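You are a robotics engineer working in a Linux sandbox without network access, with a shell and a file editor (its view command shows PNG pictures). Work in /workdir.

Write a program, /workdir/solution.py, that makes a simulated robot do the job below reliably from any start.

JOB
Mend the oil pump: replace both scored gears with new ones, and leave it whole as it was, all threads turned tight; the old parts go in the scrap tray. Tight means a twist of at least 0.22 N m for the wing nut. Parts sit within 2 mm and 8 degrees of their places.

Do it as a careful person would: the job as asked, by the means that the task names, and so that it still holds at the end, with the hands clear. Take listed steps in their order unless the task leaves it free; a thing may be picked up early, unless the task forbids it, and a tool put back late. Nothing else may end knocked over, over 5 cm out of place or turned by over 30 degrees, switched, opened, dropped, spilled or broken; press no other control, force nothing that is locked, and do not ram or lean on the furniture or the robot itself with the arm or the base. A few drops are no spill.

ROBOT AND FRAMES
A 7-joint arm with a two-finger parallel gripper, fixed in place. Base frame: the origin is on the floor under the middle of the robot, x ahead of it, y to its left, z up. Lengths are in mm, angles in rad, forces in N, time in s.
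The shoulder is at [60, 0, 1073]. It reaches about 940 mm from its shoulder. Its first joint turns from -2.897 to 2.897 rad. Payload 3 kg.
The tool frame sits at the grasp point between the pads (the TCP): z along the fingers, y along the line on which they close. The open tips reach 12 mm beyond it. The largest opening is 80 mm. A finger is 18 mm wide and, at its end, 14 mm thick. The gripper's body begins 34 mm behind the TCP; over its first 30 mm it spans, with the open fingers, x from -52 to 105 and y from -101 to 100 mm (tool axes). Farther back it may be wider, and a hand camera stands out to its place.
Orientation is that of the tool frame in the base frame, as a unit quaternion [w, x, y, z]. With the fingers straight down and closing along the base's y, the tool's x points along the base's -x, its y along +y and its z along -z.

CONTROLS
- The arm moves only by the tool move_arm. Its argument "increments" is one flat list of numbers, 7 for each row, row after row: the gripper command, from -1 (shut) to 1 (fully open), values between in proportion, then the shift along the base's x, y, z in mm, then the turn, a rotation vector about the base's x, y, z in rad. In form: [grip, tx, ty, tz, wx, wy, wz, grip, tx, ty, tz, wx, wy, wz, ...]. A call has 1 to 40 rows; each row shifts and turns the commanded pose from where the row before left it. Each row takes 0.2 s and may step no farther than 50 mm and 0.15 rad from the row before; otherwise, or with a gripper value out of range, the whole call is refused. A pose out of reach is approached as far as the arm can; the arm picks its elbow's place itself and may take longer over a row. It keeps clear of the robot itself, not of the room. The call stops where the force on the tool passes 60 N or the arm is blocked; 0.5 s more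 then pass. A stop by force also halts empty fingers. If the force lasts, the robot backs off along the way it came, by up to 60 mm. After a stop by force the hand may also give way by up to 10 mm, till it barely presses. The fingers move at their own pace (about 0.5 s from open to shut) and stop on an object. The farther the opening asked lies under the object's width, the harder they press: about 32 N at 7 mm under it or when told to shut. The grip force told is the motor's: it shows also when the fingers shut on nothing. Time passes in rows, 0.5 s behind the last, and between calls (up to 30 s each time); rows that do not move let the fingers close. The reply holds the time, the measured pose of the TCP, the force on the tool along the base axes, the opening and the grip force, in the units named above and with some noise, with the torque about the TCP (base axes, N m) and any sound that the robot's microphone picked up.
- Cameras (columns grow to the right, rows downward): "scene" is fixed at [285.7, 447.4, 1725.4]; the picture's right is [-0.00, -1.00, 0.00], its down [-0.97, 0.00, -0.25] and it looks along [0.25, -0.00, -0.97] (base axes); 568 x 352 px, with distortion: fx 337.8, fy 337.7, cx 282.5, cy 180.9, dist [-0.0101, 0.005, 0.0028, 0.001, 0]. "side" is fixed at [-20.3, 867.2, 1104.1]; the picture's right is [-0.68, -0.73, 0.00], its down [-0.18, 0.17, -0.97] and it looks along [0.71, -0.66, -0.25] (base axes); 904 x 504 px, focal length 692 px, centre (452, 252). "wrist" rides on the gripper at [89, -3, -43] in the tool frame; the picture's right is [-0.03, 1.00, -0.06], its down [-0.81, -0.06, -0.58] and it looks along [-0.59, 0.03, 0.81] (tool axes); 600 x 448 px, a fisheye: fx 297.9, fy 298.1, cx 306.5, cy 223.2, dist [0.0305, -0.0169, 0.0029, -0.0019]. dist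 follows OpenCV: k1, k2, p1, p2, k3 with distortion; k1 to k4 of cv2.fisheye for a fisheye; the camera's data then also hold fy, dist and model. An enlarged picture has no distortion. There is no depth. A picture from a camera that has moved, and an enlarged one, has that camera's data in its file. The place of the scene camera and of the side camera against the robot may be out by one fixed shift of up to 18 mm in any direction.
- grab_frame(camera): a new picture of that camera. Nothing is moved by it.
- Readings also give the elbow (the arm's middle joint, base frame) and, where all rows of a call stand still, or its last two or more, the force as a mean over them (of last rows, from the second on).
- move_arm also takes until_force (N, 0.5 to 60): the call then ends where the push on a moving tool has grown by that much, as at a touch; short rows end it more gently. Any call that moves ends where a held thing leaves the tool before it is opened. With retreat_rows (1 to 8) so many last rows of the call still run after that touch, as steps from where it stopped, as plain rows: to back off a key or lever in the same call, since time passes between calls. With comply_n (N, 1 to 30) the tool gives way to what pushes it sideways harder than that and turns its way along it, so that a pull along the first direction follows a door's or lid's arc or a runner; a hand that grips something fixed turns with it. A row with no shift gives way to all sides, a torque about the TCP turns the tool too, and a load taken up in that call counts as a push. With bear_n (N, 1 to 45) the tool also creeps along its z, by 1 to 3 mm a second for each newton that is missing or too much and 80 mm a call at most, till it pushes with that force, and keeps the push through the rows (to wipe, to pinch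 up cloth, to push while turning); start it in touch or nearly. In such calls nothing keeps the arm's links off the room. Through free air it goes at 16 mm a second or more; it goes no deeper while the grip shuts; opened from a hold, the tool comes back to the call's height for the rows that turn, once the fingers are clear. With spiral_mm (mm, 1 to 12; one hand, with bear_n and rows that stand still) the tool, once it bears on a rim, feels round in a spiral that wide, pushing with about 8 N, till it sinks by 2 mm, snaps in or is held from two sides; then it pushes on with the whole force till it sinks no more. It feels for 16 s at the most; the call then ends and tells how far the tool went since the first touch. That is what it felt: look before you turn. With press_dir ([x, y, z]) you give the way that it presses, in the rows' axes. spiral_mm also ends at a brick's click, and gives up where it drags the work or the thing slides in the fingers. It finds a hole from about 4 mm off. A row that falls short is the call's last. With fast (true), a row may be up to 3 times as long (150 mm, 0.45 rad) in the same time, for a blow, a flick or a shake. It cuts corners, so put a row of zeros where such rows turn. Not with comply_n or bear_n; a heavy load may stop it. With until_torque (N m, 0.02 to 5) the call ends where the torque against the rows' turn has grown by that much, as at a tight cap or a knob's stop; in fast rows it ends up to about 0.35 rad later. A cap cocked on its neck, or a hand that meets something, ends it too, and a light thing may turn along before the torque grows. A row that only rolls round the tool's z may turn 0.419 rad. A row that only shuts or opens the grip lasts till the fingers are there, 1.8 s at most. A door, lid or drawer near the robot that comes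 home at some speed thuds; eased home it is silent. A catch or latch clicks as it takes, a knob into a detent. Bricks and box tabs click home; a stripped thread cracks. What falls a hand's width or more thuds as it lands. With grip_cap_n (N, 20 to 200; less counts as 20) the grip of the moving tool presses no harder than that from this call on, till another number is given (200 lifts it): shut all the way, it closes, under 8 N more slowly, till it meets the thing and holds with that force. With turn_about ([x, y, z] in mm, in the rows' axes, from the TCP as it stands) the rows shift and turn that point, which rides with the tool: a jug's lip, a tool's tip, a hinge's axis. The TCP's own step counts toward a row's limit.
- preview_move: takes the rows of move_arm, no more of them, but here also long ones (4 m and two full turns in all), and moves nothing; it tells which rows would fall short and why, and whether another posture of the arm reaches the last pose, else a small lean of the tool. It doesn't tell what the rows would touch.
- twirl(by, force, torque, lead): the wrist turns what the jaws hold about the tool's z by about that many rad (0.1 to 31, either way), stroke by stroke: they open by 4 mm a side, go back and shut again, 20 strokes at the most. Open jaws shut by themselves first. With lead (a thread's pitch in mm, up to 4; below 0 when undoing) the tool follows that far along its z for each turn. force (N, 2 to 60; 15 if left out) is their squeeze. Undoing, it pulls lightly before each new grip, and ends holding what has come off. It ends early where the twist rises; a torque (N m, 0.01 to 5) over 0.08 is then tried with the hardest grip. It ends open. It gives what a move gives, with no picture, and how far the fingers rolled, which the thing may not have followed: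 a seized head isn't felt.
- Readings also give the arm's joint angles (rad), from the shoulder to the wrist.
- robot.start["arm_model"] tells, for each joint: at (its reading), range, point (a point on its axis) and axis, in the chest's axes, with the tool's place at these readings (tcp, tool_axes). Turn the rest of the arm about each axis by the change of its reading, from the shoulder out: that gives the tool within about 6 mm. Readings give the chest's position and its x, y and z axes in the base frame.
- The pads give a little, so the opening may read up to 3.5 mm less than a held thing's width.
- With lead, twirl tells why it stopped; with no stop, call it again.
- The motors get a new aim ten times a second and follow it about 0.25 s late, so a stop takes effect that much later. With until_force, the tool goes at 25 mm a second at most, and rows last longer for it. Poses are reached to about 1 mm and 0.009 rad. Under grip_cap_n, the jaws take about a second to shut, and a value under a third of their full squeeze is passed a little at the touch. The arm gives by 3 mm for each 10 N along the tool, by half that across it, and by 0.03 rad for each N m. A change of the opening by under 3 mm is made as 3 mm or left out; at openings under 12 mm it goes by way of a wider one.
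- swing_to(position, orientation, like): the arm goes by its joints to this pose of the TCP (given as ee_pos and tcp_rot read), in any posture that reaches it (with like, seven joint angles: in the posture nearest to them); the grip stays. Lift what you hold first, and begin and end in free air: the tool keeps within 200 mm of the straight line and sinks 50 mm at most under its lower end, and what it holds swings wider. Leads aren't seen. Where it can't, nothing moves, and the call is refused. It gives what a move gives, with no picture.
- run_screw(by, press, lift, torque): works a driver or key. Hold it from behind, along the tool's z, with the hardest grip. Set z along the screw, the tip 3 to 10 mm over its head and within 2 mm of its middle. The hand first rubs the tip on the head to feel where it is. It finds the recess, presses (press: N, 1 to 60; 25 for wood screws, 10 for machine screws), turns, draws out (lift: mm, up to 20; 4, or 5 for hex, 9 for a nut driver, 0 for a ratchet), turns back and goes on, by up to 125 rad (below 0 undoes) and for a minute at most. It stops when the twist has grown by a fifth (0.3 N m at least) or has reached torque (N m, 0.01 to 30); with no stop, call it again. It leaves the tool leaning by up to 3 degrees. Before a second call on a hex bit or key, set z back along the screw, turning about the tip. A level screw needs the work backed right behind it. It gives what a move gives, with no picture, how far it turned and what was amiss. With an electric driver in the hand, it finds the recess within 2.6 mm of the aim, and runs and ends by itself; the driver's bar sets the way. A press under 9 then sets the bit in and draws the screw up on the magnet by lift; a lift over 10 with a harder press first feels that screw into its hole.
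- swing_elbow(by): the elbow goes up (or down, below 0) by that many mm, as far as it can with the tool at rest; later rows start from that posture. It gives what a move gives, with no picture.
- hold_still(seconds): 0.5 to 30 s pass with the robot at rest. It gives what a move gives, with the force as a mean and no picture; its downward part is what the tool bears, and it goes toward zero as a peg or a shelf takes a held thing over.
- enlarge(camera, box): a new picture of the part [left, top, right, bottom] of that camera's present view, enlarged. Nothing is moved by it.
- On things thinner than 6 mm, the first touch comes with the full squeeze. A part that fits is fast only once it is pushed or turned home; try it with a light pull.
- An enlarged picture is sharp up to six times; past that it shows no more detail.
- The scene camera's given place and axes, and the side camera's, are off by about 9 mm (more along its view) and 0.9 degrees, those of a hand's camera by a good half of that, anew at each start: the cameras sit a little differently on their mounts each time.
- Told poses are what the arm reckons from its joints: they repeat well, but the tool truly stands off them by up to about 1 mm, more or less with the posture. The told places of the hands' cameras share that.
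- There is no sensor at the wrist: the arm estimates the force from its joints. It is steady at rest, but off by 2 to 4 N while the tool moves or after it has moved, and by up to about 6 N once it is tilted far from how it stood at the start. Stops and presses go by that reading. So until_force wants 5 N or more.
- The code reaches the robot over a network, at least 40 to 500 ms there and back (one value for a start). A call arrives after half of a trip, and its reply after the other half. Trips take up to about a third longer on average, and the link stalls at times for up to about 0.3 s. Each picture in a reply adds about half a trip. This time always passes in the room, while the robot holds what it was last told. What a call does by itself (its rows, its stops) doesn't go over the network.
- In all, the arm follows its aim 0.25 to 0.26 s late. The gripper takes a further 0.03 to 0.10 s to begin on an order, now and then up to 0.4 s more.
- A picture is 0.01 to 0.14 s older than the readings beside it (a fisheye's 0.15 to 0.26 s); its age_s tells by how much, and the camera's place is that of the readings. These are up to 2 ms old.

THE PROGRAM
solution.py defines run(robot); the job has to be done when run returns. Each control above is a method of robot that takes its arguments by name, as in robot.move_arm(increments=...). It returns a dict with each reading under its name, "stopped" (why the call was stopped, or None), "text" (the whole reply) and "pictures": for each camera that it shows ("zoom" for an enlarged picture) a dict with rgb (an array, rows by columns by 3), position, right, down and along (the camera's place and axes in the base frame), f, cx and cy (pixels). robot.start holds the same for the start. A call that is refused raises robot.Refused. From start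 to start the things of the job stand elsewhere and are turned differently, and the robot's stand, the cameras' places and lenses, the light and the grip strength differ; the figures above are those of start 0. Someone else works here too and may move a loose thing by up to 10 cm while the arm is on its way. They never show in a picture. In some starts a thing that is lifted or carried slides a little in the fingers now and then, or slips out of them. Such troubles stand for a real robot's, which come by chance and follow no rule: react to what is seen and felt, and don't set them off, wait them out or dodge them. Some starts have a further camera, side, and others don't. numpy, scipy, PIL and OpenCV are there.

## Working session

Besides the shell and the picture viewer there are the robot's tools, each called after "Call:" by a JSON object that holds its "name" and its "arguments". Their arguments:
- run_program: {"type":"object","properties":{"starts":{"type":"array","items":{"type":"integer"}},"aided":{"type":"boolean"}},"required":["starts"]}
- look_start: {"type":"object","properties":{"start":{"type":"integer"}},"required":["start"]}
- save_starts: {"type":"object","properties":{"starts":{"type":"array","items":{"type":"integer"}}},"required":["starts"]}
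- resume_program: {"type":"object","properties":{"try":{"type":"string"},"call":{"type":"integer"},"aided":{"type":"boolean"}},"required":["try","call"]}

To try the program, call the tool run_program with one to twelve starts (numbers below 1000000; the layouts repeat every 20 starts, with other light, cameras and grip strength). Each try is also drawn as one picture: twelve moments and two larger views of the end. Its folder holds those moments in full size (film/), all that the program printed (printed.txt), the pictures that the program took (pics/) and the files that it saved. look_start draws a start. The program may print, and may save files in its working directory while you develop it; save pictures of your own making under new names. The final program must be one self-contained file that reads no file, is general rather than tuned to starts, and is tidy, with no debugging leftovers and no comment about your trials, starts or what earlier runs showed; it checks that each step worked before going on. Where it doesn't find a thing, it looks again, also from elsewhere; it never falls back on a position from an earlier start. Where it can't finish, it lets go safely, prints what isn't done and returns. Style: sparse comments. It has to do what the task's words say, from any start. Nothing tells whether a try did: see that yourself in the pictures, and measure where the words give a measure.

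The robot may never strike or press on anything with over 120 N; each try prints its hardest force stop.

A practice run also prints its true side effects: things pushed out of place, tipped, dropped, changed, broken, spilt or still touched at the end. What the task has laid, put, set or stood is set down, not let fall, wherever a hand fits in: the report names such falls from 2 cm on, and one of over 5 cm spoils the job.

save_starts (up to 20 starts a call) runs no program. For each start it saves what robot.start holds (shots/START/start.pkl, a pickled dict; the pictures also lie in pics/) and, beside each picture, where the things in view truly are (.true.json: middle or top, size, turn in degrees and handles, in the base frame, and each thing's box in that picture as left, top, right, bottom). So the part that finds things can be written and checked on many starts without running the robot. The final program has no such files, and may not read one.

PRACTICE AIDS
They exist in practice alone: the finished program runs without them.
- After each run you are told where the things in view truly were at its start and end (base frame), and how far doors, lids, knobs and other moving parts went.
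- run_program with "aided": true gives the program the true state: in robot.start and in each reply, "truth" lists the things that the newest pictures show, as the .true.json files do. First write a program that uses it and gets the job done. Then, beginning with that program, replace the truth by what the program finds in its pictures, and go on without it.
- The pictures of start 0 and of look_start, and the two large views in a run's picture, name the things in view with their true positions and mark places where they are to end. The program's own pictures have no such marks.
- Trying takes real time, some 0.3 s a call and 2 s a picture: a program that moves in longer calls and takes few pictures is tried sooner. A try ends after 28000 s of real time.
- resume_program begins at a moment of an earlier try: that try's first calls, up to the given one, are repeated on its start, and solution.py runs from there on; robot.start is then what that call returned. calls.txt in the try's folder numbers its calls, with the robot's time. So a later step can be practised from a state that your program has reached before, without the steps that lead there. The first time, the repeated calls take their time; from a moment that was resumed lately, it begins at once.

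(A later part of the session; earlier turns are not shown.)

```bash
cd /workdir && ls && wc -l src/*.py dev/*.py && cat dev/build.sh && cat dev/drop_nut.py && ls runs | tail -12
```

```text
__pycache__
bak
dev
pics
runs
shots
solution.py
src
start0
v
   229 src/p1_geometry.py
   151 src/p2_parts.py
   179 src/p3_vision.py
   178 src/p4_arm.py
   191 src/p5_survey.py
   177 src/p6_bench.py
   391 src/p7_handling.py
   253 src/p8_job.py
    65 dev/base0.py
    26 dev/cal0.py
    39 dev/d1.py
    43 dev/d2.py
    44 dev/dims.py
    26 dev/drop_nut.py
    23 dev/ih_collect.py
    12 dev/ih_t1.py
    12 dev/ih_t2.py
    17 dev/ih_test.py
    37 dev/lib.py
    11 dev/m.py
     9 dev/o2.py
    17 dev/ortho.py
    10 dev/p.py
    22 dev/plan_test.py
    51 dev/rec.py
     5 dev/sub.py
    26 dev/sum.py
    14 dev/t_hand.py
    10 dev/t_survey.py
     8 dev/tr.py
    13 dev/tw.py
  2289 total
#!/bin/bash
# build.sh [extra files...]  : dev build with recorder ; build.sh final : clean build
cd /workdir
if [ "$1" = final ]; then cat src/p*.py | grep -v '^ *dbg(' > solution.py; else cat src/p*.py "$@" dev/rec.py > solution.py; fi
python3 -m py_compile solution.py

def run(robot):
    job = Job(robot)
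    rng = np.random.default_rng(int(abs(robot.start["ee_pos"][1]) * 10))
    job.todo = job.todo[:2]
    job.work()
    i = int(rng.integers(3))
    job.attempt(job.take_off_nut, [i])
    nut, arm, pilot = job.nuts[i], job.arm, job.pilot
    for trial in range(7):
        job.finder.locate(nut)
        job.hand.pick_up(nut, 10)
        if trial % 2:
            where = apply(job.bench.pump, (rng.uniform(-150, 150), rng.uniform(-130, 0), rng.uniform(105, 125)))
        else:
            where = nut.seat[:3, 3] + (*rng.normal(size=2) * 12, rng.uniform(32, 50))
        pilot.travel(pose(where - nut.pose[:3, 3]) @ arm.aim)
        dbg("DROP", trial, apply(inv(job.bench.pump), where))
        arm.grip(30); arm.grip(0); pilot.held = None
        dbg("STEP", "recover", checkpoint(job))
        t0 = robot.t
        try:
            job.attempt(job.take_off_nut, [i])
            print("ok", round(robot.t - t0), end="; ")
        except Trouble as t:
            print("FAIL", trial, t); break
017_start210
017_start212
017_start214
017_start216
017_start217
017_start218
018_start101
018_start206
018_start207
018_start212
018_start214
018_start217
```

```bash
cd /workdir && cat src/p1_geometry.py src/p2_parts.py
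```

```text
"""Mend the oil pump: swap both scored gears for the new ones and close it again."""
import copy
import itertools
from collections import namedtuple

import cv2
import numpy as np
from scipy.optimize import least_squares
from scipy.spatial.transform import Rotation

PI = np.pi
UP = np.array([0.0, 0.0, 1.0])
FINGERS_DOWN = np.diag([-1.0, 1.0, -1.0])


class Trouble(Exception):
    """A step that cannot be done."""


class Mishap(Trouble):
    """Something went otherwise than planned; the step can be tried again."""


# ---------------------------------------------------------------- frames

def turn(vector):
    return cv2.Rodrigues(np.array(vector, float))[0]


def rotvec(matrix):
    return Rotation.from_matrix(matrix).as_rotvec()


def pose(position=(0, 0, 0), rotation=None):
    out = np.eye(4)
    out[:3, 3] = position
    if rotation is not None:
        out[:3, :3] = turn(rotation) if np.ndim(rotation) == 1 else rotation
    return out


def spin(angle):
    return pose(rotation=angle * UP)


def tipped(angle):
    return pose(rotation=(0, angle, 0))


def scaled(factor):
    return np.diag([factor, factor, factor, 1.0])


def raised(frame, height):
    return pose(height * UP) @ frame


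def backed(tool, distance):
    return tool @ pose((0, 0, -distance))


def apply(frame, points):
    return np.asarray(points) @ frame[:3, :3].T + frame[:3, 3]


def unit(vectors):
    return vectors / (np.linalg.norm(vectors, axis=-1, keepdims=True) + 1e-12)


def wrap(angle, period=2 * PI):
    return (angle + period / 2) % period - period / 2


def heading(vector):
    return np.arctan2(vector[1], vector[0])


def level(angle):
    return np.array([np.cos(angle), np.sin(angle), 0.0])


def tilt_of(frame):
    return np.arccos(np.clip(frame[2, 2], -1, 1))


def swing(source, target):
    """The shortest turn from one direction to another, as a rotation vector."""
    axis = np.cross(source, target)
    return unit(axis) * np.arctan2(np.linalg.norm(axis), np.dot(source, target))


def apart(first, second):
    return np.hypot(first[0] - second[0], first[1] - second[1])


inv = np.linalg.inv


# ---------------------------------------------------------------- shapes

class Loft:
    """An outline swept along z; levels are (z, inset) pairs. A hole is cut out of the others."""

    def __init__(self, outline, levels, frame=None, hole=False):
        self.outline = np.array(outline, float)
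        self.levels = np.array(levels, float)
        self.frame = np.eye(4) if frame is None else frame
        self.hole = hole
        along = unit(np.roll(self.outline, -1, 0) - self.outline)
        out = np.c_[along[:, 1], -along[:, 0]]
        before = np.roll(out, 1, 0)
        self.bend = np.sum(out * before, 1)
        mitre = (out + before) / (1 + self.bend)[:, None]
        self.rings = [apply(self.frame, np.c_[self.outline - inset * mitre, np.full(len(out), z)])
                      for z, inset in self.levels]

    def edges(self, step):
        """Rows of point, tangent, both face normals, and whether the edge is a crease."""
        axis = np.tile(self.frame[:3, 2], (len(self.outline), 1))
        walls = [unit(np.cross(np.roll(low, -1, 0) - low, high - low)) * (-1 if self.hole else 1)
                 for low, high in zip(self.rings, self.rings[1:])]
        faces = [-axis] + walls + [axis]
        rows = []
        for ring, below, above in zip(self.rings, faces, faces[1:]):
            side = np.roll(ring, -1, 0) - ring
            ends = np.r_[0, np.cumsum(np.linalg.norm(side, axis=1))]
            count = round(ends[-1] / step)
            at = (np.arange(count) + 0.41) * ends[-1] / count
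            i = np.searchsorted(ends, at) - 1
            tangent = unit(side)[i]
            rows.append(np.c_[ring[i] + tangent * (at - ends[i])[:, None], tangent,
                              below[i], above[i], np.ones(count)])
        for low, high, wall in zip(self.rings, self.rings[1:], walls):
            count = 0 if self.hole else int(np.linalg.norm(high[0] - low[0]) / step + 0.3)
            for share in (np.arange(count) + 0.5) / max(count, 1):
                rows.append(np.c_[low + share * (high - low), unit(high - low), wall,
                                  np.roll(wall, 1, 0), self.bend < 0.77])
        return np.vstack(rows)

    def depth(self, points):
        """How far inside the loft the points lie."""
        local = apply(inv(self.frame), points)
        corner = self.outline.min(0) - 3
        size = np.ceil((self.outline.max(0) + 3 - corner) * 5).astype(int)
        mask = np.zeros(size[::-1], np.uint8)
        cv2.fillPoly(mask, [np.round((self.outline - corner) * 5).astype(np.int32)], 1)
        field = (distance_inside(mask) - distance_inside(1 - mask) - 1) / 5
        cell = np.clip(np.round((local[:, :2] - corner) * 5).astype(int), 0, size - 1)
        z, inset = self.levels.T
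        return np.minimum(field[cell[:, 1], cell[:, 0]] - np.interp(local[:, 2], z, inset),
                          np.minimum(local[:, 2] - z[0], z[-1] - local[:, 2]))


class Shape:
    """Edge samples of a part, with a voxel body that tells which of them are hidden."""

    def __init__(self, lofts, step, voxel):
        self.voxel = voxel
        self.corners = np.vstack([ring for loft in lofts if not loft.hole for ring in loft.rings])
        self.low, self.high = self.corners.min(0) - voxel, self.corners.max(0) + voxel
        self.middle = (self.low + self.high) / 2
        self.radius = np.linalg.norm(self.corners - self.middle, axis=1).max()
        self.body = np.zeros(((self.high - self.low) / voxel).astype(int) + 2, bool)
        for loft in lofts:
            span = (np.vstack(loft.rings) - self.low) / voxel
            box = tuple(slice(max(int(a) - 1, 0), min(int(b) + 2, n))
                        for a, b, n in zip(span.min(0), span.max(0), self.body.shape))
            cells = np.mgrid[box]
            depth = loft.depth(cells.reshape(3, -1).T * voxel + self.low).reshape(cells.shape[1:])
            if loft.hole:
                self.body[box] &= depth < -0.8 * voxel
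            else:
                self.body[box] |= depth > 0.7 * voxel
        rows = np.vstack([loft.edges(step) for loft in lofts])
        self.points, self.tangents, self.first, self.second = np.split(rows[:, :12], 4, axis=1)
        self.crease = rows[:, 12] > 0
        every = round(1.6 / voxel)
        inner = np.argwhere(self.body[::every, ::every, ::every]) * every * voxel + self.low
        self.bulk = np.vstack([self.points, inner])

    def resized(self, factor):
        other = copy.copy(self)
        for name in ("voxel", "corners", "low", "high", "middle", "radius", "points", "bulk"):
            setattr(other, name, getattr(self, name) * factor)
        return other

    def hides(self, points, eye):
        ray = eye - points
        length = np.linalg.norm(ray, axis=1)
        ray = ray / length[:, None] + 1e-9
        a, b = (self.low - points) / ray, (self.high - points) / ray
        enter = np.maximum(np.minimum(a, b).max(1), 0)
        leave = np.minimum(np.maximum(a, b).min(1), length)
        hidden = leave > enter
        if hidden.any():
            enter, leave = enter[hidden], leave[hidden]
            share = np.linspace(0, 1, int((leave - enter).max() / self.voxel / 2) + 2, dtype=np.float32)
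            start = (points[hidden] + ray[hidden] * enter[:, None] - self.low) / self.voxel + 0.5
            run = ray[hidden] * (leave - enter)[:, None] / self.voxel
            cells = start.T.astype(np.float32)[..., None] + run.T.astype(np.float32)[..., None] * share
            hidden[hidden] = self.body[tuple(cells.astype(np.int32))].any(1)
        return hidden

    def visible(self, eye):
        ray = eye - self.points
        a, b = np.sum(ray * self.first, 1) > 0, np.sum(ray * self.second, 1) > 0
        index = np.flatnonzero(np.where(self.crease, a | b, a != b))
        return index[~self.hides(self.points[index], eye)]


def distance_inside(mask):
    return cv2.distanceTransform(mask.astype(np.uint8), cv2.DIST_L2, cv2.DIST_MASK_PRECISE)


def arc(radius, centre=(0, 0), start=0, end=360, count=36):
    angles = np.radians(np.linspace(start, end, count, endpoint=end - start != 360))
    return np.c_[np.cos(angles), np.sin(angles)] * radius + centre


def rounded(half_x, half_y, radius):
    signs = [(1, 1), (-1, 1), (-1, -1), (1, -1)]
    return np.vstack([arc(radius, (sx * (half_x - radius), sy * (half_y - radius)), 90 * i, 90 * i + 90, 7)
                      for i, (sx, sy) in enumerate(signs)])


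def mirrored(half):
    return np.vstack([half, np.array(half)[::-1] * (-1, 1)])


# The parts at their nominal size, in mm. The pump's frame stands on the bench under its middle.

PLATE_HALF, PLATE_TOP = (82.6, 68.0), 10.2
FACE, STUD_TOP = 62.6, 86.1
STUDS = [(-48.5, -32.0), (48.5, -32.0), (0.0, 45.55)]
BORES = [(-17.68, 0.0), (17.68, 0.0)]
GEAR_FOOT, STUB, GEAR_FACE, GEAR_LENGTH, SHAFT_RADIUS, TIP_RADIUS = 27.3, 12.3, 34.8, 60.5, 5.71, 20.5
TOOTH = PI / 5
LID, BOSS_TOP, BOSS_HALF = 7.1, 24.75, (30.05, 11.67)
HUB_RADIUS, HUB_TOP, WING_SPAN = 7.8, 9.8, 31.0
PITCH = 1.25
FINGER_TIP = 12.0

FLANGE = mirrored(np.vstack([
    arc(7.9, (22.6, -38.3), 90, 56.5, 3), arc(11.6, STUDS[1], -123.5, 56.5, 15),
    arc(7.9, (54.35, -12.55), 236.5, 161, 6), arc(30.4, (18.17, 0), -15, 88, 16),
    arc(7.9, (19.5, 38.3), 258, 180, 6), arc(11.6, STUDS[2], 0, 84, 8)]))


def pump_shape():
    lofts = [Loft(rounded(*PLATE_HALF, 8.3), [(0, 0), (PLATE_TOP - 0.8, 0), (PLATE_TOP, 0.8)]),
             Loft(FLANGE, [(PLATE_TOP, 0), (FACE, 0)])]
    lofts += [Loft(arc(6.56, bolt), [(PLATE_TOP, 0), (11.9, 0)])
              for bolt in itertools.product((-69.9, 69.9), (-55.3, 55.3))]
    lofts += [Loft(arc(3.76, stud, count=24), [(FACE, 0), (STUD_TOP - 2, 0), (STUD_TOP, 1.25)]) for stud in STUDS]
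    lofts.append(Loft(mirrored(arc(22.2, BORES[1], -101.25, 101.25, 10)), [(39.5, 0.6), (FACE, 0)], hole=True))
    lofts += [Loft(arc(7.1, bore), [(38.5, 1), (39.5, 0)], hole=True) for bore in BORES]
    return Shape(lofts, 2.0, 1.0)


def cover_shape():
    lofts = [Loft(FLANGE, [(0, 0), (LID - 0.35, 0), (LID, 0.35)]),
             Loft(rounded(*BOSS_HALF, 11.66), [(LID, 0), (BOSS_TOP - 1.15, 0), (BOSS_TOP, 1.15)])]
    lofts += [Loft(arc(6.29, bore), [(0, 0), (BOSS_TOP, 0)], hole=True) for bore in BORES]
    lofts += [Loft(arc(4.28, stud), [(0, 0), (LID, 0)], hole=True) for stud in STUDS]
    return Shape(lofts, 1.5, 0.7)


def gear_shape():
    flank = np.array([(12.55, 1.9), (16, 2.45), (18.5, 1.9), (TIP_RADIUS, 0.63)])
    tooth = np.vstack([flank * (1, -1), flank[::-1]])
    teeth = np.vstack([tooth @ spin(i * TOOTH)[:2, :2].T for i in range(10)])
    return Shape([Loft(teeth, [(STUB, 0), (GEAR_FACE, 0)]),
                  Loft(arc(SHAFT_RADIUS), [(0, 1.4), (1.85, 0), (STUB, 0)]),
                  Loft(arc(SHAFT_RADIUS), [(GEAR_FACE, 0), (GEAR_LENGTH - 1.85, 0), (GEAR_LENGTH, 1.4)])], 1.0, 0.5)


def nut_shape():
    wing = [(6, 2.85), (10.43, 4.2), (15.28, 12.4), (15.5, 17.4), (13.18, 19.9), (9.15, 19.35), (5.97, 10.7)]
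    lofts = [Loft(arc(HUB_RADIUS), [(0, 0.85), (0.85, 0), (HUB_TOP - 0.8, 0), (HUB_TOP, 0.8)])]
    lofts += [Loft(wing, [(-1.3, 0), (1.3, 0)], spin(side) @ pose(rotation=(PI / 2, 0, 0))) for side in (0, PI)]
    return Shape(lofts + [Loft(arc(4.5), [(0, 0), (HUB_TOP, 0)], hole=True)], 0.7, 0.4)


def finger_shape():
    """The finger on the tool's +y side, a little too large, with its pad at y = 0."""
    profile = [(-0.5, 13.5), (-0.5, -10), (7, -10), (19, -36), (40, -36), (16, -6), (16, 13.5)]
    return Shape([Loft(profile, [(-10.5, 0), (10.5, 0)], pose(rotation=np.roll(np.eye(3), 1, 0)))], 4.0, 0.7)



def block(low, high, step):
    axes = [np.linspace(a, b, int((b - a) / step) + 2) for a, b in zip(low, high)]
    points = np.stack(np.meshgrid(*axes), -1).reshape(-1, 3)
    return points[np.any((points == low) | (points == high), axis=1)]


HAND = np.vstack([block((-23, -105, -115), (23, 105, -34), 9), block((-54, -19, -88), (-28, 19, -46), 9),
                  block((76, -22, -88), (104, 22, -50), 9), block((-60, -60, -270), (60, 60, -125), 25)])
FINGER = np.vstack([block((-9, 0, -8), (9, 14, FINGER_TIP), 4), block((-10, 12, -36), (10, 27, -18), 6)])
PAD_SPOTS = [(0, 0), (0, 4), (0, 7), (0, 9), (3, 4), (-3, 4), (5, 7), (-5, 7), (6.5, 9), (-6.5, 9)]

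Grasp = namedtuple("Grasp", "frame width opening cost")
Kind = namedtuple("Kind", "shape period seat_period rests leanings grasps cell")


def grasp_family(height, spots, turns, pitches, width, cost):
    """Tool poses that bring a point of the part's axis to these spots of the pads; pitch adds to the cost."""
    return [Grasp(pose(height * UP, angle * UP) @ tipped(pitch) @ pose(rotation=FINGERS_DOWN) @ pose((-x, 0, -z)),
                  width, width + 11, cost + 3 * abs(pitch) + 0.05 * apart((x, z), spots[0]))
            for angle in np.radians(turns) for x, z in spots
            for pitch in np.radians(sorted({sign * p for p in pitches for sign in (-1, 1)}))]


def resting(shape, frame):
    """The frame moved so that the shape's middle is over the origin and its lowest point at height 0."""
    return pose(-np.r_[apply(frame, shape.middle)[:2], apply(frame, shape.corners)[:, 2].min()]) @ frame


def rest_poses(shape, attitudes):
    return [resting(shape, tipped(tilt) @ spin(phase)) for tilt, phase in np.radians(attitudes)]


def gear_kind(size):
    shape, turns = gear_shape().resized(size), range(0, 360, 18)
    face, shaft = GEAR_FACE * size, 2 * SHAFT_RADIUS * size
    grasps = (grasp_family(face + 14.5, PAD_SPOTS[:1], turns, [0], shaft, 0)
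              + grasp_family(face + 17, PAD_SPOTS[:1], turns, [25, 40, 55, 70], shaft, 0)
              + grasp_family(24 * size, PAD_SPOTS[:2], turns, [60, 75, 90, 105, 120], 2 * TIP_RADIUS * size, 0.8))
    return Kind(shape, TOOTH, TOOTH, rest_poses(shape, [(0, 0), (41, 18), (90, 18), (119, 18)]), [], grasps, 1.2)


def cover_kind(size):
    shape, boss = cover_shape().resized(size), 2 * BOSS_HALF[1] * size
    grasps = (grasp_family(LID * size + 14.5, PAD_SPOTS[:1], [0, 180], [0], boss, 0)
              + grasp_family(LID * size + 17, PAD_SPOTS[:1], [0, 180], [25], boss, 0))
    return Kind(shape, 2 * PI, 2 * PI, rest_poses(shape, [(0, 0)]), [], grasps, 2.0)


def nut_kind(size):
    shape, hub, span = nut_shape().resized(size), 2 * HUB_RADIUS * size - 1, WING_SPAN * size
    grasps = (grasp_family(15, PAD_SPOTS[:1], [0, 180], [0], hub, 0)
              + grasp_family(15, PAD_SPOTS[:1], [-28, 28, 152, 208], [0], hub, 0.6)
              + grasp_family(14.5 * size, PAD_SPOTS, [90, 270], range(0, 140, 15), span, 1.2)
              + grasp_family(11.5 * size, PAD_SPOTS, [90, 270], range(75, 140, 15), span, 1.4)
              + grasp_family(14.5 * size, PAD_SPOTS, [66, 114, 246, 294], range(45, 125, 15), span, 1.5))
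    rests = rest_poses(shape, [(0, 0), (90, 90), (90, 66), (90, 114), (121, 90)])
    leanings = rest_poses(shape, [*itertools.product((15, 30), (66, 90, 114)), (97, 90)])
    return Kind(shape, PI, PI / 6, rests, leanings, grasps, 0.8)


class Part:
    def __init__(self, name, kind, place, seat, brown=None):
        self.name, self.kind, self.shape = name, kind, kind.shape
        self.pose, self.seat, self.brown = place, seat, brown

    @property
    def middle(self):
        return apply(self.pose, self.shape.middle)

    def twins(self, frame):
        """All the poses that look the same as this one."""
        return [frame @ spin(angle) for angle in np.arange(0, 2 * PI - 0.01, self.kind.period)]

    def rough_grasps(self):
        """Ways to just get hold of it, for places where no proper grasp fits."""
        grasps, centre = [], pose(self.middle)
        for grasp in grasp_family(0, PAD_SPOTS, range(0, 360, 15), range(0, 60, 11), 0, 9):
            frame = inv(self.pose) @ centre @ grasp.frame
            across = apply(inv(frame), self.shape.corners)[:, 1]
            if np.ptp(across) < 68:
                grasps.append(Grasp(frame @ pose((0, (across.min() + across.max()) / 2, 0)), np.ptp(across),
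                                    np.ptp(across) + 9, grasp.cost + 0.05 * np.ptp(across)))
        return grasps

    def over_seat(self):
        """Its height over its seat, or infinity if it is not in line with it."""
        if apart(self.pose[:3, 3], self.seat[:3, 3]) > 2.5 or tilt_of(self.pose) > 0.14:
            return np.inf
        return self.pose[2, 3] - self.seat[2, 3]
```

```bash
cd /workdir && cat src/p3_vision.py src/p4_arm.py
```

```text
# ---------------------------------------------------------------- pictures

class View:
    """A pinhole picture. Its frame is the camera's told pose; tool is the pose of the hand."""

    def __init__(self, picture, tool=None, opening=None):
        self.rgb = np.ascontiguousarray(picture["rgb"], np.uint8)
        axes = np.array([picture["right"], picture["down"], picture["along"]], float).T
        self.frame = pose(picture["position"], rotvec(axes))
        self.f = float(picture["f"])
        self.centre = np.array([picture["cx"], picture["cy"]], float) - 0.5
        self.size = np.array(self.rgb.shape[1::-1])
        self.tool, self.opening = tool, opening
        self.slopes = {}

    def pixels(self, points):
        """Pixels of points given in the camera's frame."""
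        return points[..., :2] / np.maximum(points[..., 2:], 1e-3) * self.f + self.centre

    def project(self, points):
        return self.pixels(apply(inv(self.frame), points))

    def inside(self, pixels, margin=0):
        return np.all((pixels >= margin) & (pixels <= self.size - 1 - margin), axis=-1)

    def rays(self, pixels):
        flat = (np.asarray(pixels, float) - self.centre) / self.f
        return np.concatenate([flat, np.ones_like(flat[..., :1])], -1) @ self.frame[:3, :3].T

    def on_level(self, pixels, height):
        rays = self.rays(pixels)
        return self.frame[:3, 3] + rays * (height - self.frame[2, 3]) / rays[..., 2:]

    def slope(self, blur):
        if blur not in self.slopes:
            self.slopes[blur] = colour_slopes(self.rgb, blur)
        return self.slopes[blur]

    def profiles(self, pixels, normals, reach, blur):
        """Edge strength, in units of the picture's grain, along each normal."""
        gx, gy = self.slope(blur)
        offsets = np.arange(-reach, reach + 1)
        line = pixels[:, None] + normals[:, None] * offsets[:, None]
        aside = (normals[:, ::-1] * (-1.5 * blur, 1.5 * blur))[:, None]
        maps = [(line + side * aside).astype(np.float32) for side in (-1, 0, 1)]
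        sx, sy = (sum(cv2.remap(g, m, None, cv2.INTER_CUBIC) for m in maps) / 3 for g in (gx, gy))
        nx, ny = normals.T[:, :, None, None]
        across = np.linalg.norm(sx * nx + sy * ny, axis=2)
        return across, np.linalg.norm(sy * nx - sx * ny, axis=2)

    def nearest_edges(self, pixels, normals, spread):
        """Offset along each normal to the likeliest edge, and that edge's quality from 0 to 1."""
        reach = int(2 * spread.max()) + 2
        across, along = self.profiles(pixels, normals, reach, 1.1 if np.median(spread) < 5 else 2.0)
        left, mid, right = across[:, :-2], across[:, 1:-1], across[:, 2:]
        offsets = np.arange(1 - reach, reach) + (right - left) / np.maximum(2 * (2 * mid - left - right), 1e-6)
        clean = np.maximum(mid - 2 * along[:, 1:-1], 0) * ((mid > left) & (mid >= right))
        nearness = np.exp(-0.5 * np.minimum(np.abs(offsets) / spread[:, None], 6) ** 2)
        best = np.arange(len(mid)), np.argmax(clean / (clean + 3) * nearness, axis=1)
        quality = clean[best] ** 2 / (clean[best] ** 2 + 1)
        return np.where(quality > 0, offsets[best], 0), quality


def colour_slopes(rgb, blur):
    image = cv2.GaussianBlur(np.sqrt(rgb.astype(np.float32) + 12), (0, 0), blur)
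    gx, gy = cv2.Sobel(image, -1, 1, 0, scale=1 / 8), cv2.Sobel(image, -1, 0, 1, scale=1 / 8)
    grain = np.percentile(np.sqrt((gx[::3, ::3] ** 2 + gy[::3, ::3] ** 2).sum(2)), 35)
    floor = max(2.2 * grain, 0.05 / blur)
    return gx / floor, gy / floor


class Sight:
    """The visible edges of one shape in one view, each matched to an edge of the picture."""

    def __init__(self, view, shape, to_camera, screens, spread):
        index = shape.visible(inv(to_camera)[:3, 3])
        index = index[view.inside(view.pixels(apply(to_camera, shape.points[index])), 4)]
        for other, frame in screens:
            back = inv(frame)
            index = index[~other.hides(apply(back @ to_camera, shape.points[index]), back[:3, 3])]
        points = apply(to_camera, shape.points[index])
        run = view.pixels(points + shape.tangents[index] @ to_camera[:3, :3].T * 0.1) - view.pixels(points)
        keep = np.linalg.norm(run, axis=1) > 0.03 * view.f / points[:, 2]
        self.view, self.index, points = view, index[keep], points[keep]
        self.points = shape.points[self.index]
        self.normals = unit(run[keep, ::-1] * (-1, 1))
        self.per_mm = view.f / points[:, 2]
        self.targets = view.pixels(points)
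        self.quality = np.zeros(len(points))
        if len(points):
            spread = np.clip(spread * self.per_mm, 0.8, 25)
            offsets, self.quality = view.nearest_edges(self.targets, self.normals, spread)
            self.targets = self.targets + self.normals * offsets[:, None]

    def misses(self, to_camera):
        pixels = self.view.pixels(apply(to_camera, self.points))
        return np.sum((pixels - self.targets) * self.normals, axis=1) / self.per_mm

    def agreement(self, to_camera):
        slack = np.maximum(0.4, 1.2 / self.per_mm)
        return self.quality * np.exp(-0.5 * (self.misses(to_camera) / slack) ** 2)


def fit(pairs, frames_of, sigma, spreads, screens_of=lambda view: []):
    """Fits parameters so that the (view, shape) pairs lie on the pictures' edges.

    frames_of maps the parameters to each shape's pose in its camera; sigma is their prior
    deviation from zero. Returns the parameters and, for each pair, each edge's agreement.
    """
    sigma = np.array(sigma, float)
    x = np.zeros(len(sigma))
    for spread in spreads:
        frames = frames_of(x)
        sights = []
        for i, (view, shape) in enumerate(pairs):
            others = [(s, f) for j, ((v, s), f) in enumerate(zip(pairs, frames)) if v is view and j != i]
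            sights.append(Sight(view, shape, frames[i], others + screens_of(view), spread))

        def misses(at):
            return np.concatenate([s.misses(f) for s, f in zip(sights, frames_of(at))])

        quality = np.concatenate([s.quality for s in sights])
        miss = misses(x)
        jacobian = np.array([(misses(x + step * 1e-3) - miss) / 1e-3 for step in np.diag(sigma)]).T
        step = np.zeros(len(x))
        for width in (1.0, 0.7, 0.5):
            weight = quality / (1 + ((miss + jacobian @ step) / (width * spread)) ** 2) ** 2 / (2 * spread) ** 2
            weighted = jacobian.T * weight
            step = -np.linalg.solve(weighted @ jacobian + np.eye(len(x)), weighted @ miss + x / sigma)
        x = x + step * sigma
    return x, [s.agreement(f) for s, f in zip(sights, frames_of(x))]


def score_of(agreements):
    values = np.concatenate(agreements)
    return values.sum() / (len(values) + 10)


def search(view, shape, guesses, reach, cell, screens=()):
    """Slides each guessed pose over the picture by up to reach mm (across, down), in steps of cell mm.

    Returns (match, guess, pixel of the shape's middle) for each guess, the best first.
    """
    back = inv(view.frame)
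    shrink = min(1.0, apply(back @ guesses[0], shape.middle)[2] / view.f / cell)
    size = np.maximum(np.round(view.size * shrink).astype(int), 8)
    shrink = size / view.size
    gx, gy = colour_slopes(cv2.resize(view.rgb, tuple(size.tolist()), interpolation=cv2.INTER_AREA), 0.7)
    wide, high = span = (np.broadcast_to(reach, 2) / cell).astype(int) + 1
    maps = []
    for angle in np.arange(12) * PI / 12:
        c, s = np.float32(np.cos(angle)), np.float32(np.sin(angle))
        clean = np.linalg.norm(gx * c + gy * s, axis=2) - 1.5 * np.linalg.norm(gy * c - gx * s, axis=2)
        clean = np.maximum(clean, 0) ** 2
        response = cv2.GaussianBlur(clean / (clean + 2), (0, 0), 0.8)
        response -= 0.6 * cv2.GaussianBlur(response, (0, 0), 4)
        maps.append(np.pad(response, [(high, high), (wide, wide)]))
    found = []
    for guess in guesses:
        to_camera = back @ guess
        index = shape.visible(inv(to_camera)[:3, 3])
        index = index[::len(index) // 260 + 1]
        for other, frame in screens:
            index = index[~other.hides(apply(inv(frame) @ to_camera, shape.points[index]), inv(frame)[:3, 3])]
        points = apply(to_camera, shape.points[index])
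        pixels = view.pixels(points)
        run = view.pixels(points + shape.tangents[index] @ to_camera[:3, :3].T * 0.1) - pixels
        bins = np.round(np.arctan2(run[:, 0], -run[:, 1]) * 12 / PI).astype(int) % 12
        cells = ((pixels + 0.5) * shrink).astype(int)
        total = np.zeros((2 * high + 1, 2 * wide + 1), np.float32)
        keep = view.inside(pixels)
        for b, (col, row) in zip(bins[keep].tolist(), cells[keep].tolist()):
            total += maps[b][row:row + 2 * high + 1, col:col + 2 * wide + 1]
        _, best, _, where = cv2.minMaxLoc(total)
        middle = view.pixels(apply(to_camera, shape.middle)) + (np.array(where) - span) / shrink
        found.append((best / (len(index) + 20), guess, middle))
    return sorted(found, key=lambda item: -item[0])


# ---------------------------------------------------------------- the arm

SHOULDER = np.array([60.0, 0.0, 1073.0])
EASY_ROLL = 0.6
ROLL_RANGE = (-1.85, 3.4)


def hand_pose(position, yaw, lean=(0, 0, 0)):
    """The tool's pose with the fingers down, turned by yaw and then leant by a rotation vector."""
    return pose(position, turn(lean) @ turn(yaw * UP) @ FINGERS_DOWN)


def bearing(position):
    return heading(position[:2] - SHOULDER[:2])


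def yaw_and_lean(tool):
    """The inverse of hand_pose, with the yaw unwrapped to the range of the last joint."""
    lean = swing(-UP, tool[:3, 2])
    yaw = heading((turn(-lean) @ tool[:3, :3] @ FINGERS_DOWN)[:, 0])
    middle = bearing(tool[:3, 3]) + np.mean(ROLL_RANGE)
    return middle + wrap(yaw - middle), lean


def roll_of(tool):
    return yaw_and_lean(tool)[0] - bearing(tool[:3, 3])


def stretch(tool):
    """The distance from the shoulder to the wrist, as a share of the most it can be."""
    arm = apply(inv(tool), SHOULDER) + (0, 0, 207)
    return np.hypot(np.hypot(arm[0], arm[1]) - 88, arm[2]) / 719


def between(start, end, pace):
    """Poses from start to end in steps that the arm accepts, never turning through the wrist's stop."""
    (yaw0, lean0), (yaw1, lean1) = yaw_and_lean(start), yaw_and_lean(end)
    shift = end[:3, 3] - start[:3, 3]
    angle = abs(yaw1 - yaw0) + np.linalg.norm(lean1 - lean0)
    only_roll = np.linalg.norm(shift) < 3 and np.linalg.norm(lean1 - lean0) < 1e-4
    count = int(max(np.linalg.norm(shift) / pace, angle / (0.4 if only_roll else 0.14))) + 1
    return [hand_pose(start[:3, 3] + t * shift, yaw0 + t * (yaw1 - yaw0), lean0 + t * (lean1 - lean0))
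            for t in np.arange(1, count + 1) / count]


class Arm:
    def __init__(self, robot):
        self.robot = robot
        self.read(robot.start)
        self.aim = self.tool.copy()
        self.opening = self.width
        self.lens = robot.start["pictures"].get("wrist") or self.picture("wrist")
        self.mount = inv(self.tool) @ View(self.lens).frame
        self.mount_error = np.eye(4)
        self.finger = finger_shape()

    def read(self, reply):
        w, x, y, z = reply["tcp_rot"]
        self.tool = pose(reply["ee_pos"], Rotation.from_quat([x, y, z, w]).as_matrix())
        self.width = float(reply["width"])
        self.joints = reply["joint angles"]
        self.twist = float(reply["wrist_torque"][2])

    def row(self, shift=(0, 0, 0), rotation=(0, 0, 0)):
        return [float(v) for v in (np.clip(self.opening / 40 - 1, -1, 1), *shift, *rotation)]

    def rows_between(self, start, end, pace):
        steps = [start] + between(start, end, pace)
        return [self.row(b[:3, 3] - a[:3, 3], rotvec(b[:3, :3] @ a[:3, :3].T)) for a, b in zip(steps, steps[1:])]

    def send(self, rows, **options):
        """Runs the rows and tells whether all of them were done."""
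        for first in range(0, len(rows), 40):
            batch = rows[first:first + 40]
            reply = self.robot.move_arm(increments=sum(batch, []), **options)
            self.read(reply)
            if reply["stopped"] or "out of reach" in reply["text"]:
                way = unit(np.sum(batch, 0)[1:4])
                if "on the row's line" in reply["text"]:
                    self.aim = pose(way * (way @ (self.tool - self.aim)[:3, 3])) @ self.aim
                else:
                    self.aim = self.tool.copy()
                return False
            for row in batch:
                self.aim = pose(self.aim[:3, 3] + row[1:4], turn(row[4:]) @ self.aim[:3, :3])
        return True

    def move(self, target, pace=35, rest=0, **options):
        return self.send(self.rows_between(self.aim, target, pace) + [self.row()] * rest, **options)

    def shift(self, vector, **options):
        return self.move(pose(vector) @ self.aim, **options)

    def settle(self, target, within=0.3):
        """Goes to a pose in free air and takes out what the joints' friction leaves over."""
        return self.move(target, pace=12) and self.correct(target, within)

    def correct(self, target, within):
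        for _ in range(6):
            miss = target[:3, 3] - self.tool[:3, 3]
            skew = rotvec(target[:3, :3] @ self.tool[:3, :3].T)
            if np.linalg.norm(miss) > 10 or np.linalg.norm(skew) > 0.1:
                self.aim = self.tool.copy()
                return False
            if np.hypot(*miss[:2]) < within and abs(miss[2]) < 2 * within and np.linalg.norm(skew) < 0.025 * within:
                break
            if not self.send([self.row(0.65 * miss, 0.65 * skew)]):
                return False
            self.aim = target.copy()
        return True

    def grip(self, opening):
        self.opening = opening
        self.send([self.row()] * 2)
        return self.width

    def raise_elbow(self):
        if abs(self.joints[2]) > 0.4:
            self.read(self.robot.swing_elbow(by=300))
            self.aim = self.tool.copy()

    def reaches(self, *targets):
        rows, last = [], self.aim
        for target in targets:
            steps = between(last, target, 50)
            for step in steps[:-1][5::6] + [target]:
                rows.append(self.row(step[:3, 3] - last[:3, 3], rotvec(step[:3, :3] @ last[:3, :3].T)))
                last = step
        try:
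            return "would fall short" not in self.robot.preview_move(increments=sum(rows, []))
        except self.robot.Refused:
            return False

    def picture(self, camera):
        return self.robot.grab_frame(camera=camera)["pictures"][camera]

    def camera(self, tool=None):
        return (self.tool if tool is None else tool) @ self.mount_error @ self.mount

    def fisheye(self, points, tool=None):
        """Where the hand camera shows these points."""
        seen = apply(inv(self.camera(tool)), points)
        radius = np.hypot(seen[..., 0], seen[..., 1]) + 1e-9
        angle = np.minimum(np.arctan2(radius, seen[..., 2]), 1.4)
        bent = angle * np.polyval([*self.lens["dist"][3::-1], 1], angle ** 2)
        lens = self.lens
        return seen[..., :2] * (bent / radius)[..., None] * (lens["f"], lens["fy"]) + (lens["cx"], lens["cy"])

    def look(self, point, radius):
        """An enlarged picture of what lies within radius of the point."""
        half = self.lens["f"] * np.arctan(radius / np.linalg.norm(point - self.camera()[:3, 3]))
        view = View(enlarged(self.robot, "wrist", self.lens, self.fisheye(point), max(half, 48)),
                    self.tool, self.width)
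        view.told = view.frame
        view.frame = self.tool @ self.mount_error @ inv(self.tool) @ view.told
        return view

    def fingers(self, view):
        """The fingers as screens in a view."""
        if view.tool is None:
            return []
        hand = inv(view.frame) @ view.tool
        return [(self.finger, hand @ spin(side) @ pose((0, view.opening / 2, 0))) for side in (0, PI)]

    def viewpoint(self, point, distance, yaw, lean=(0, 0, 0), slant=0.6):
        """The tool's pose from which the point is seen at that distance, slant rad off the fingers' way."""
        tool = hand_pose((0, 0, 0), yaw, lean)
        sight = tool[:3, :3] @ (-np.sin(slant), 0, np.cos(slant))
        return pose(point - self.camera(tool)[:3, 3] - distance * sight) @ tool


def enlarged(robot, camera, picture, pixel, half):
    size = np.array(picture["rgb"].shape[1::-1])
    half = int(min(half, size.min() / 2))
    col, row = np.clip(pixel, half, size - half).astype(int).tolist()
    return robot.enlarge(camera=camera, box=[col - half, row - half, col + half, row + half])["pictures"]["zoom"]
```

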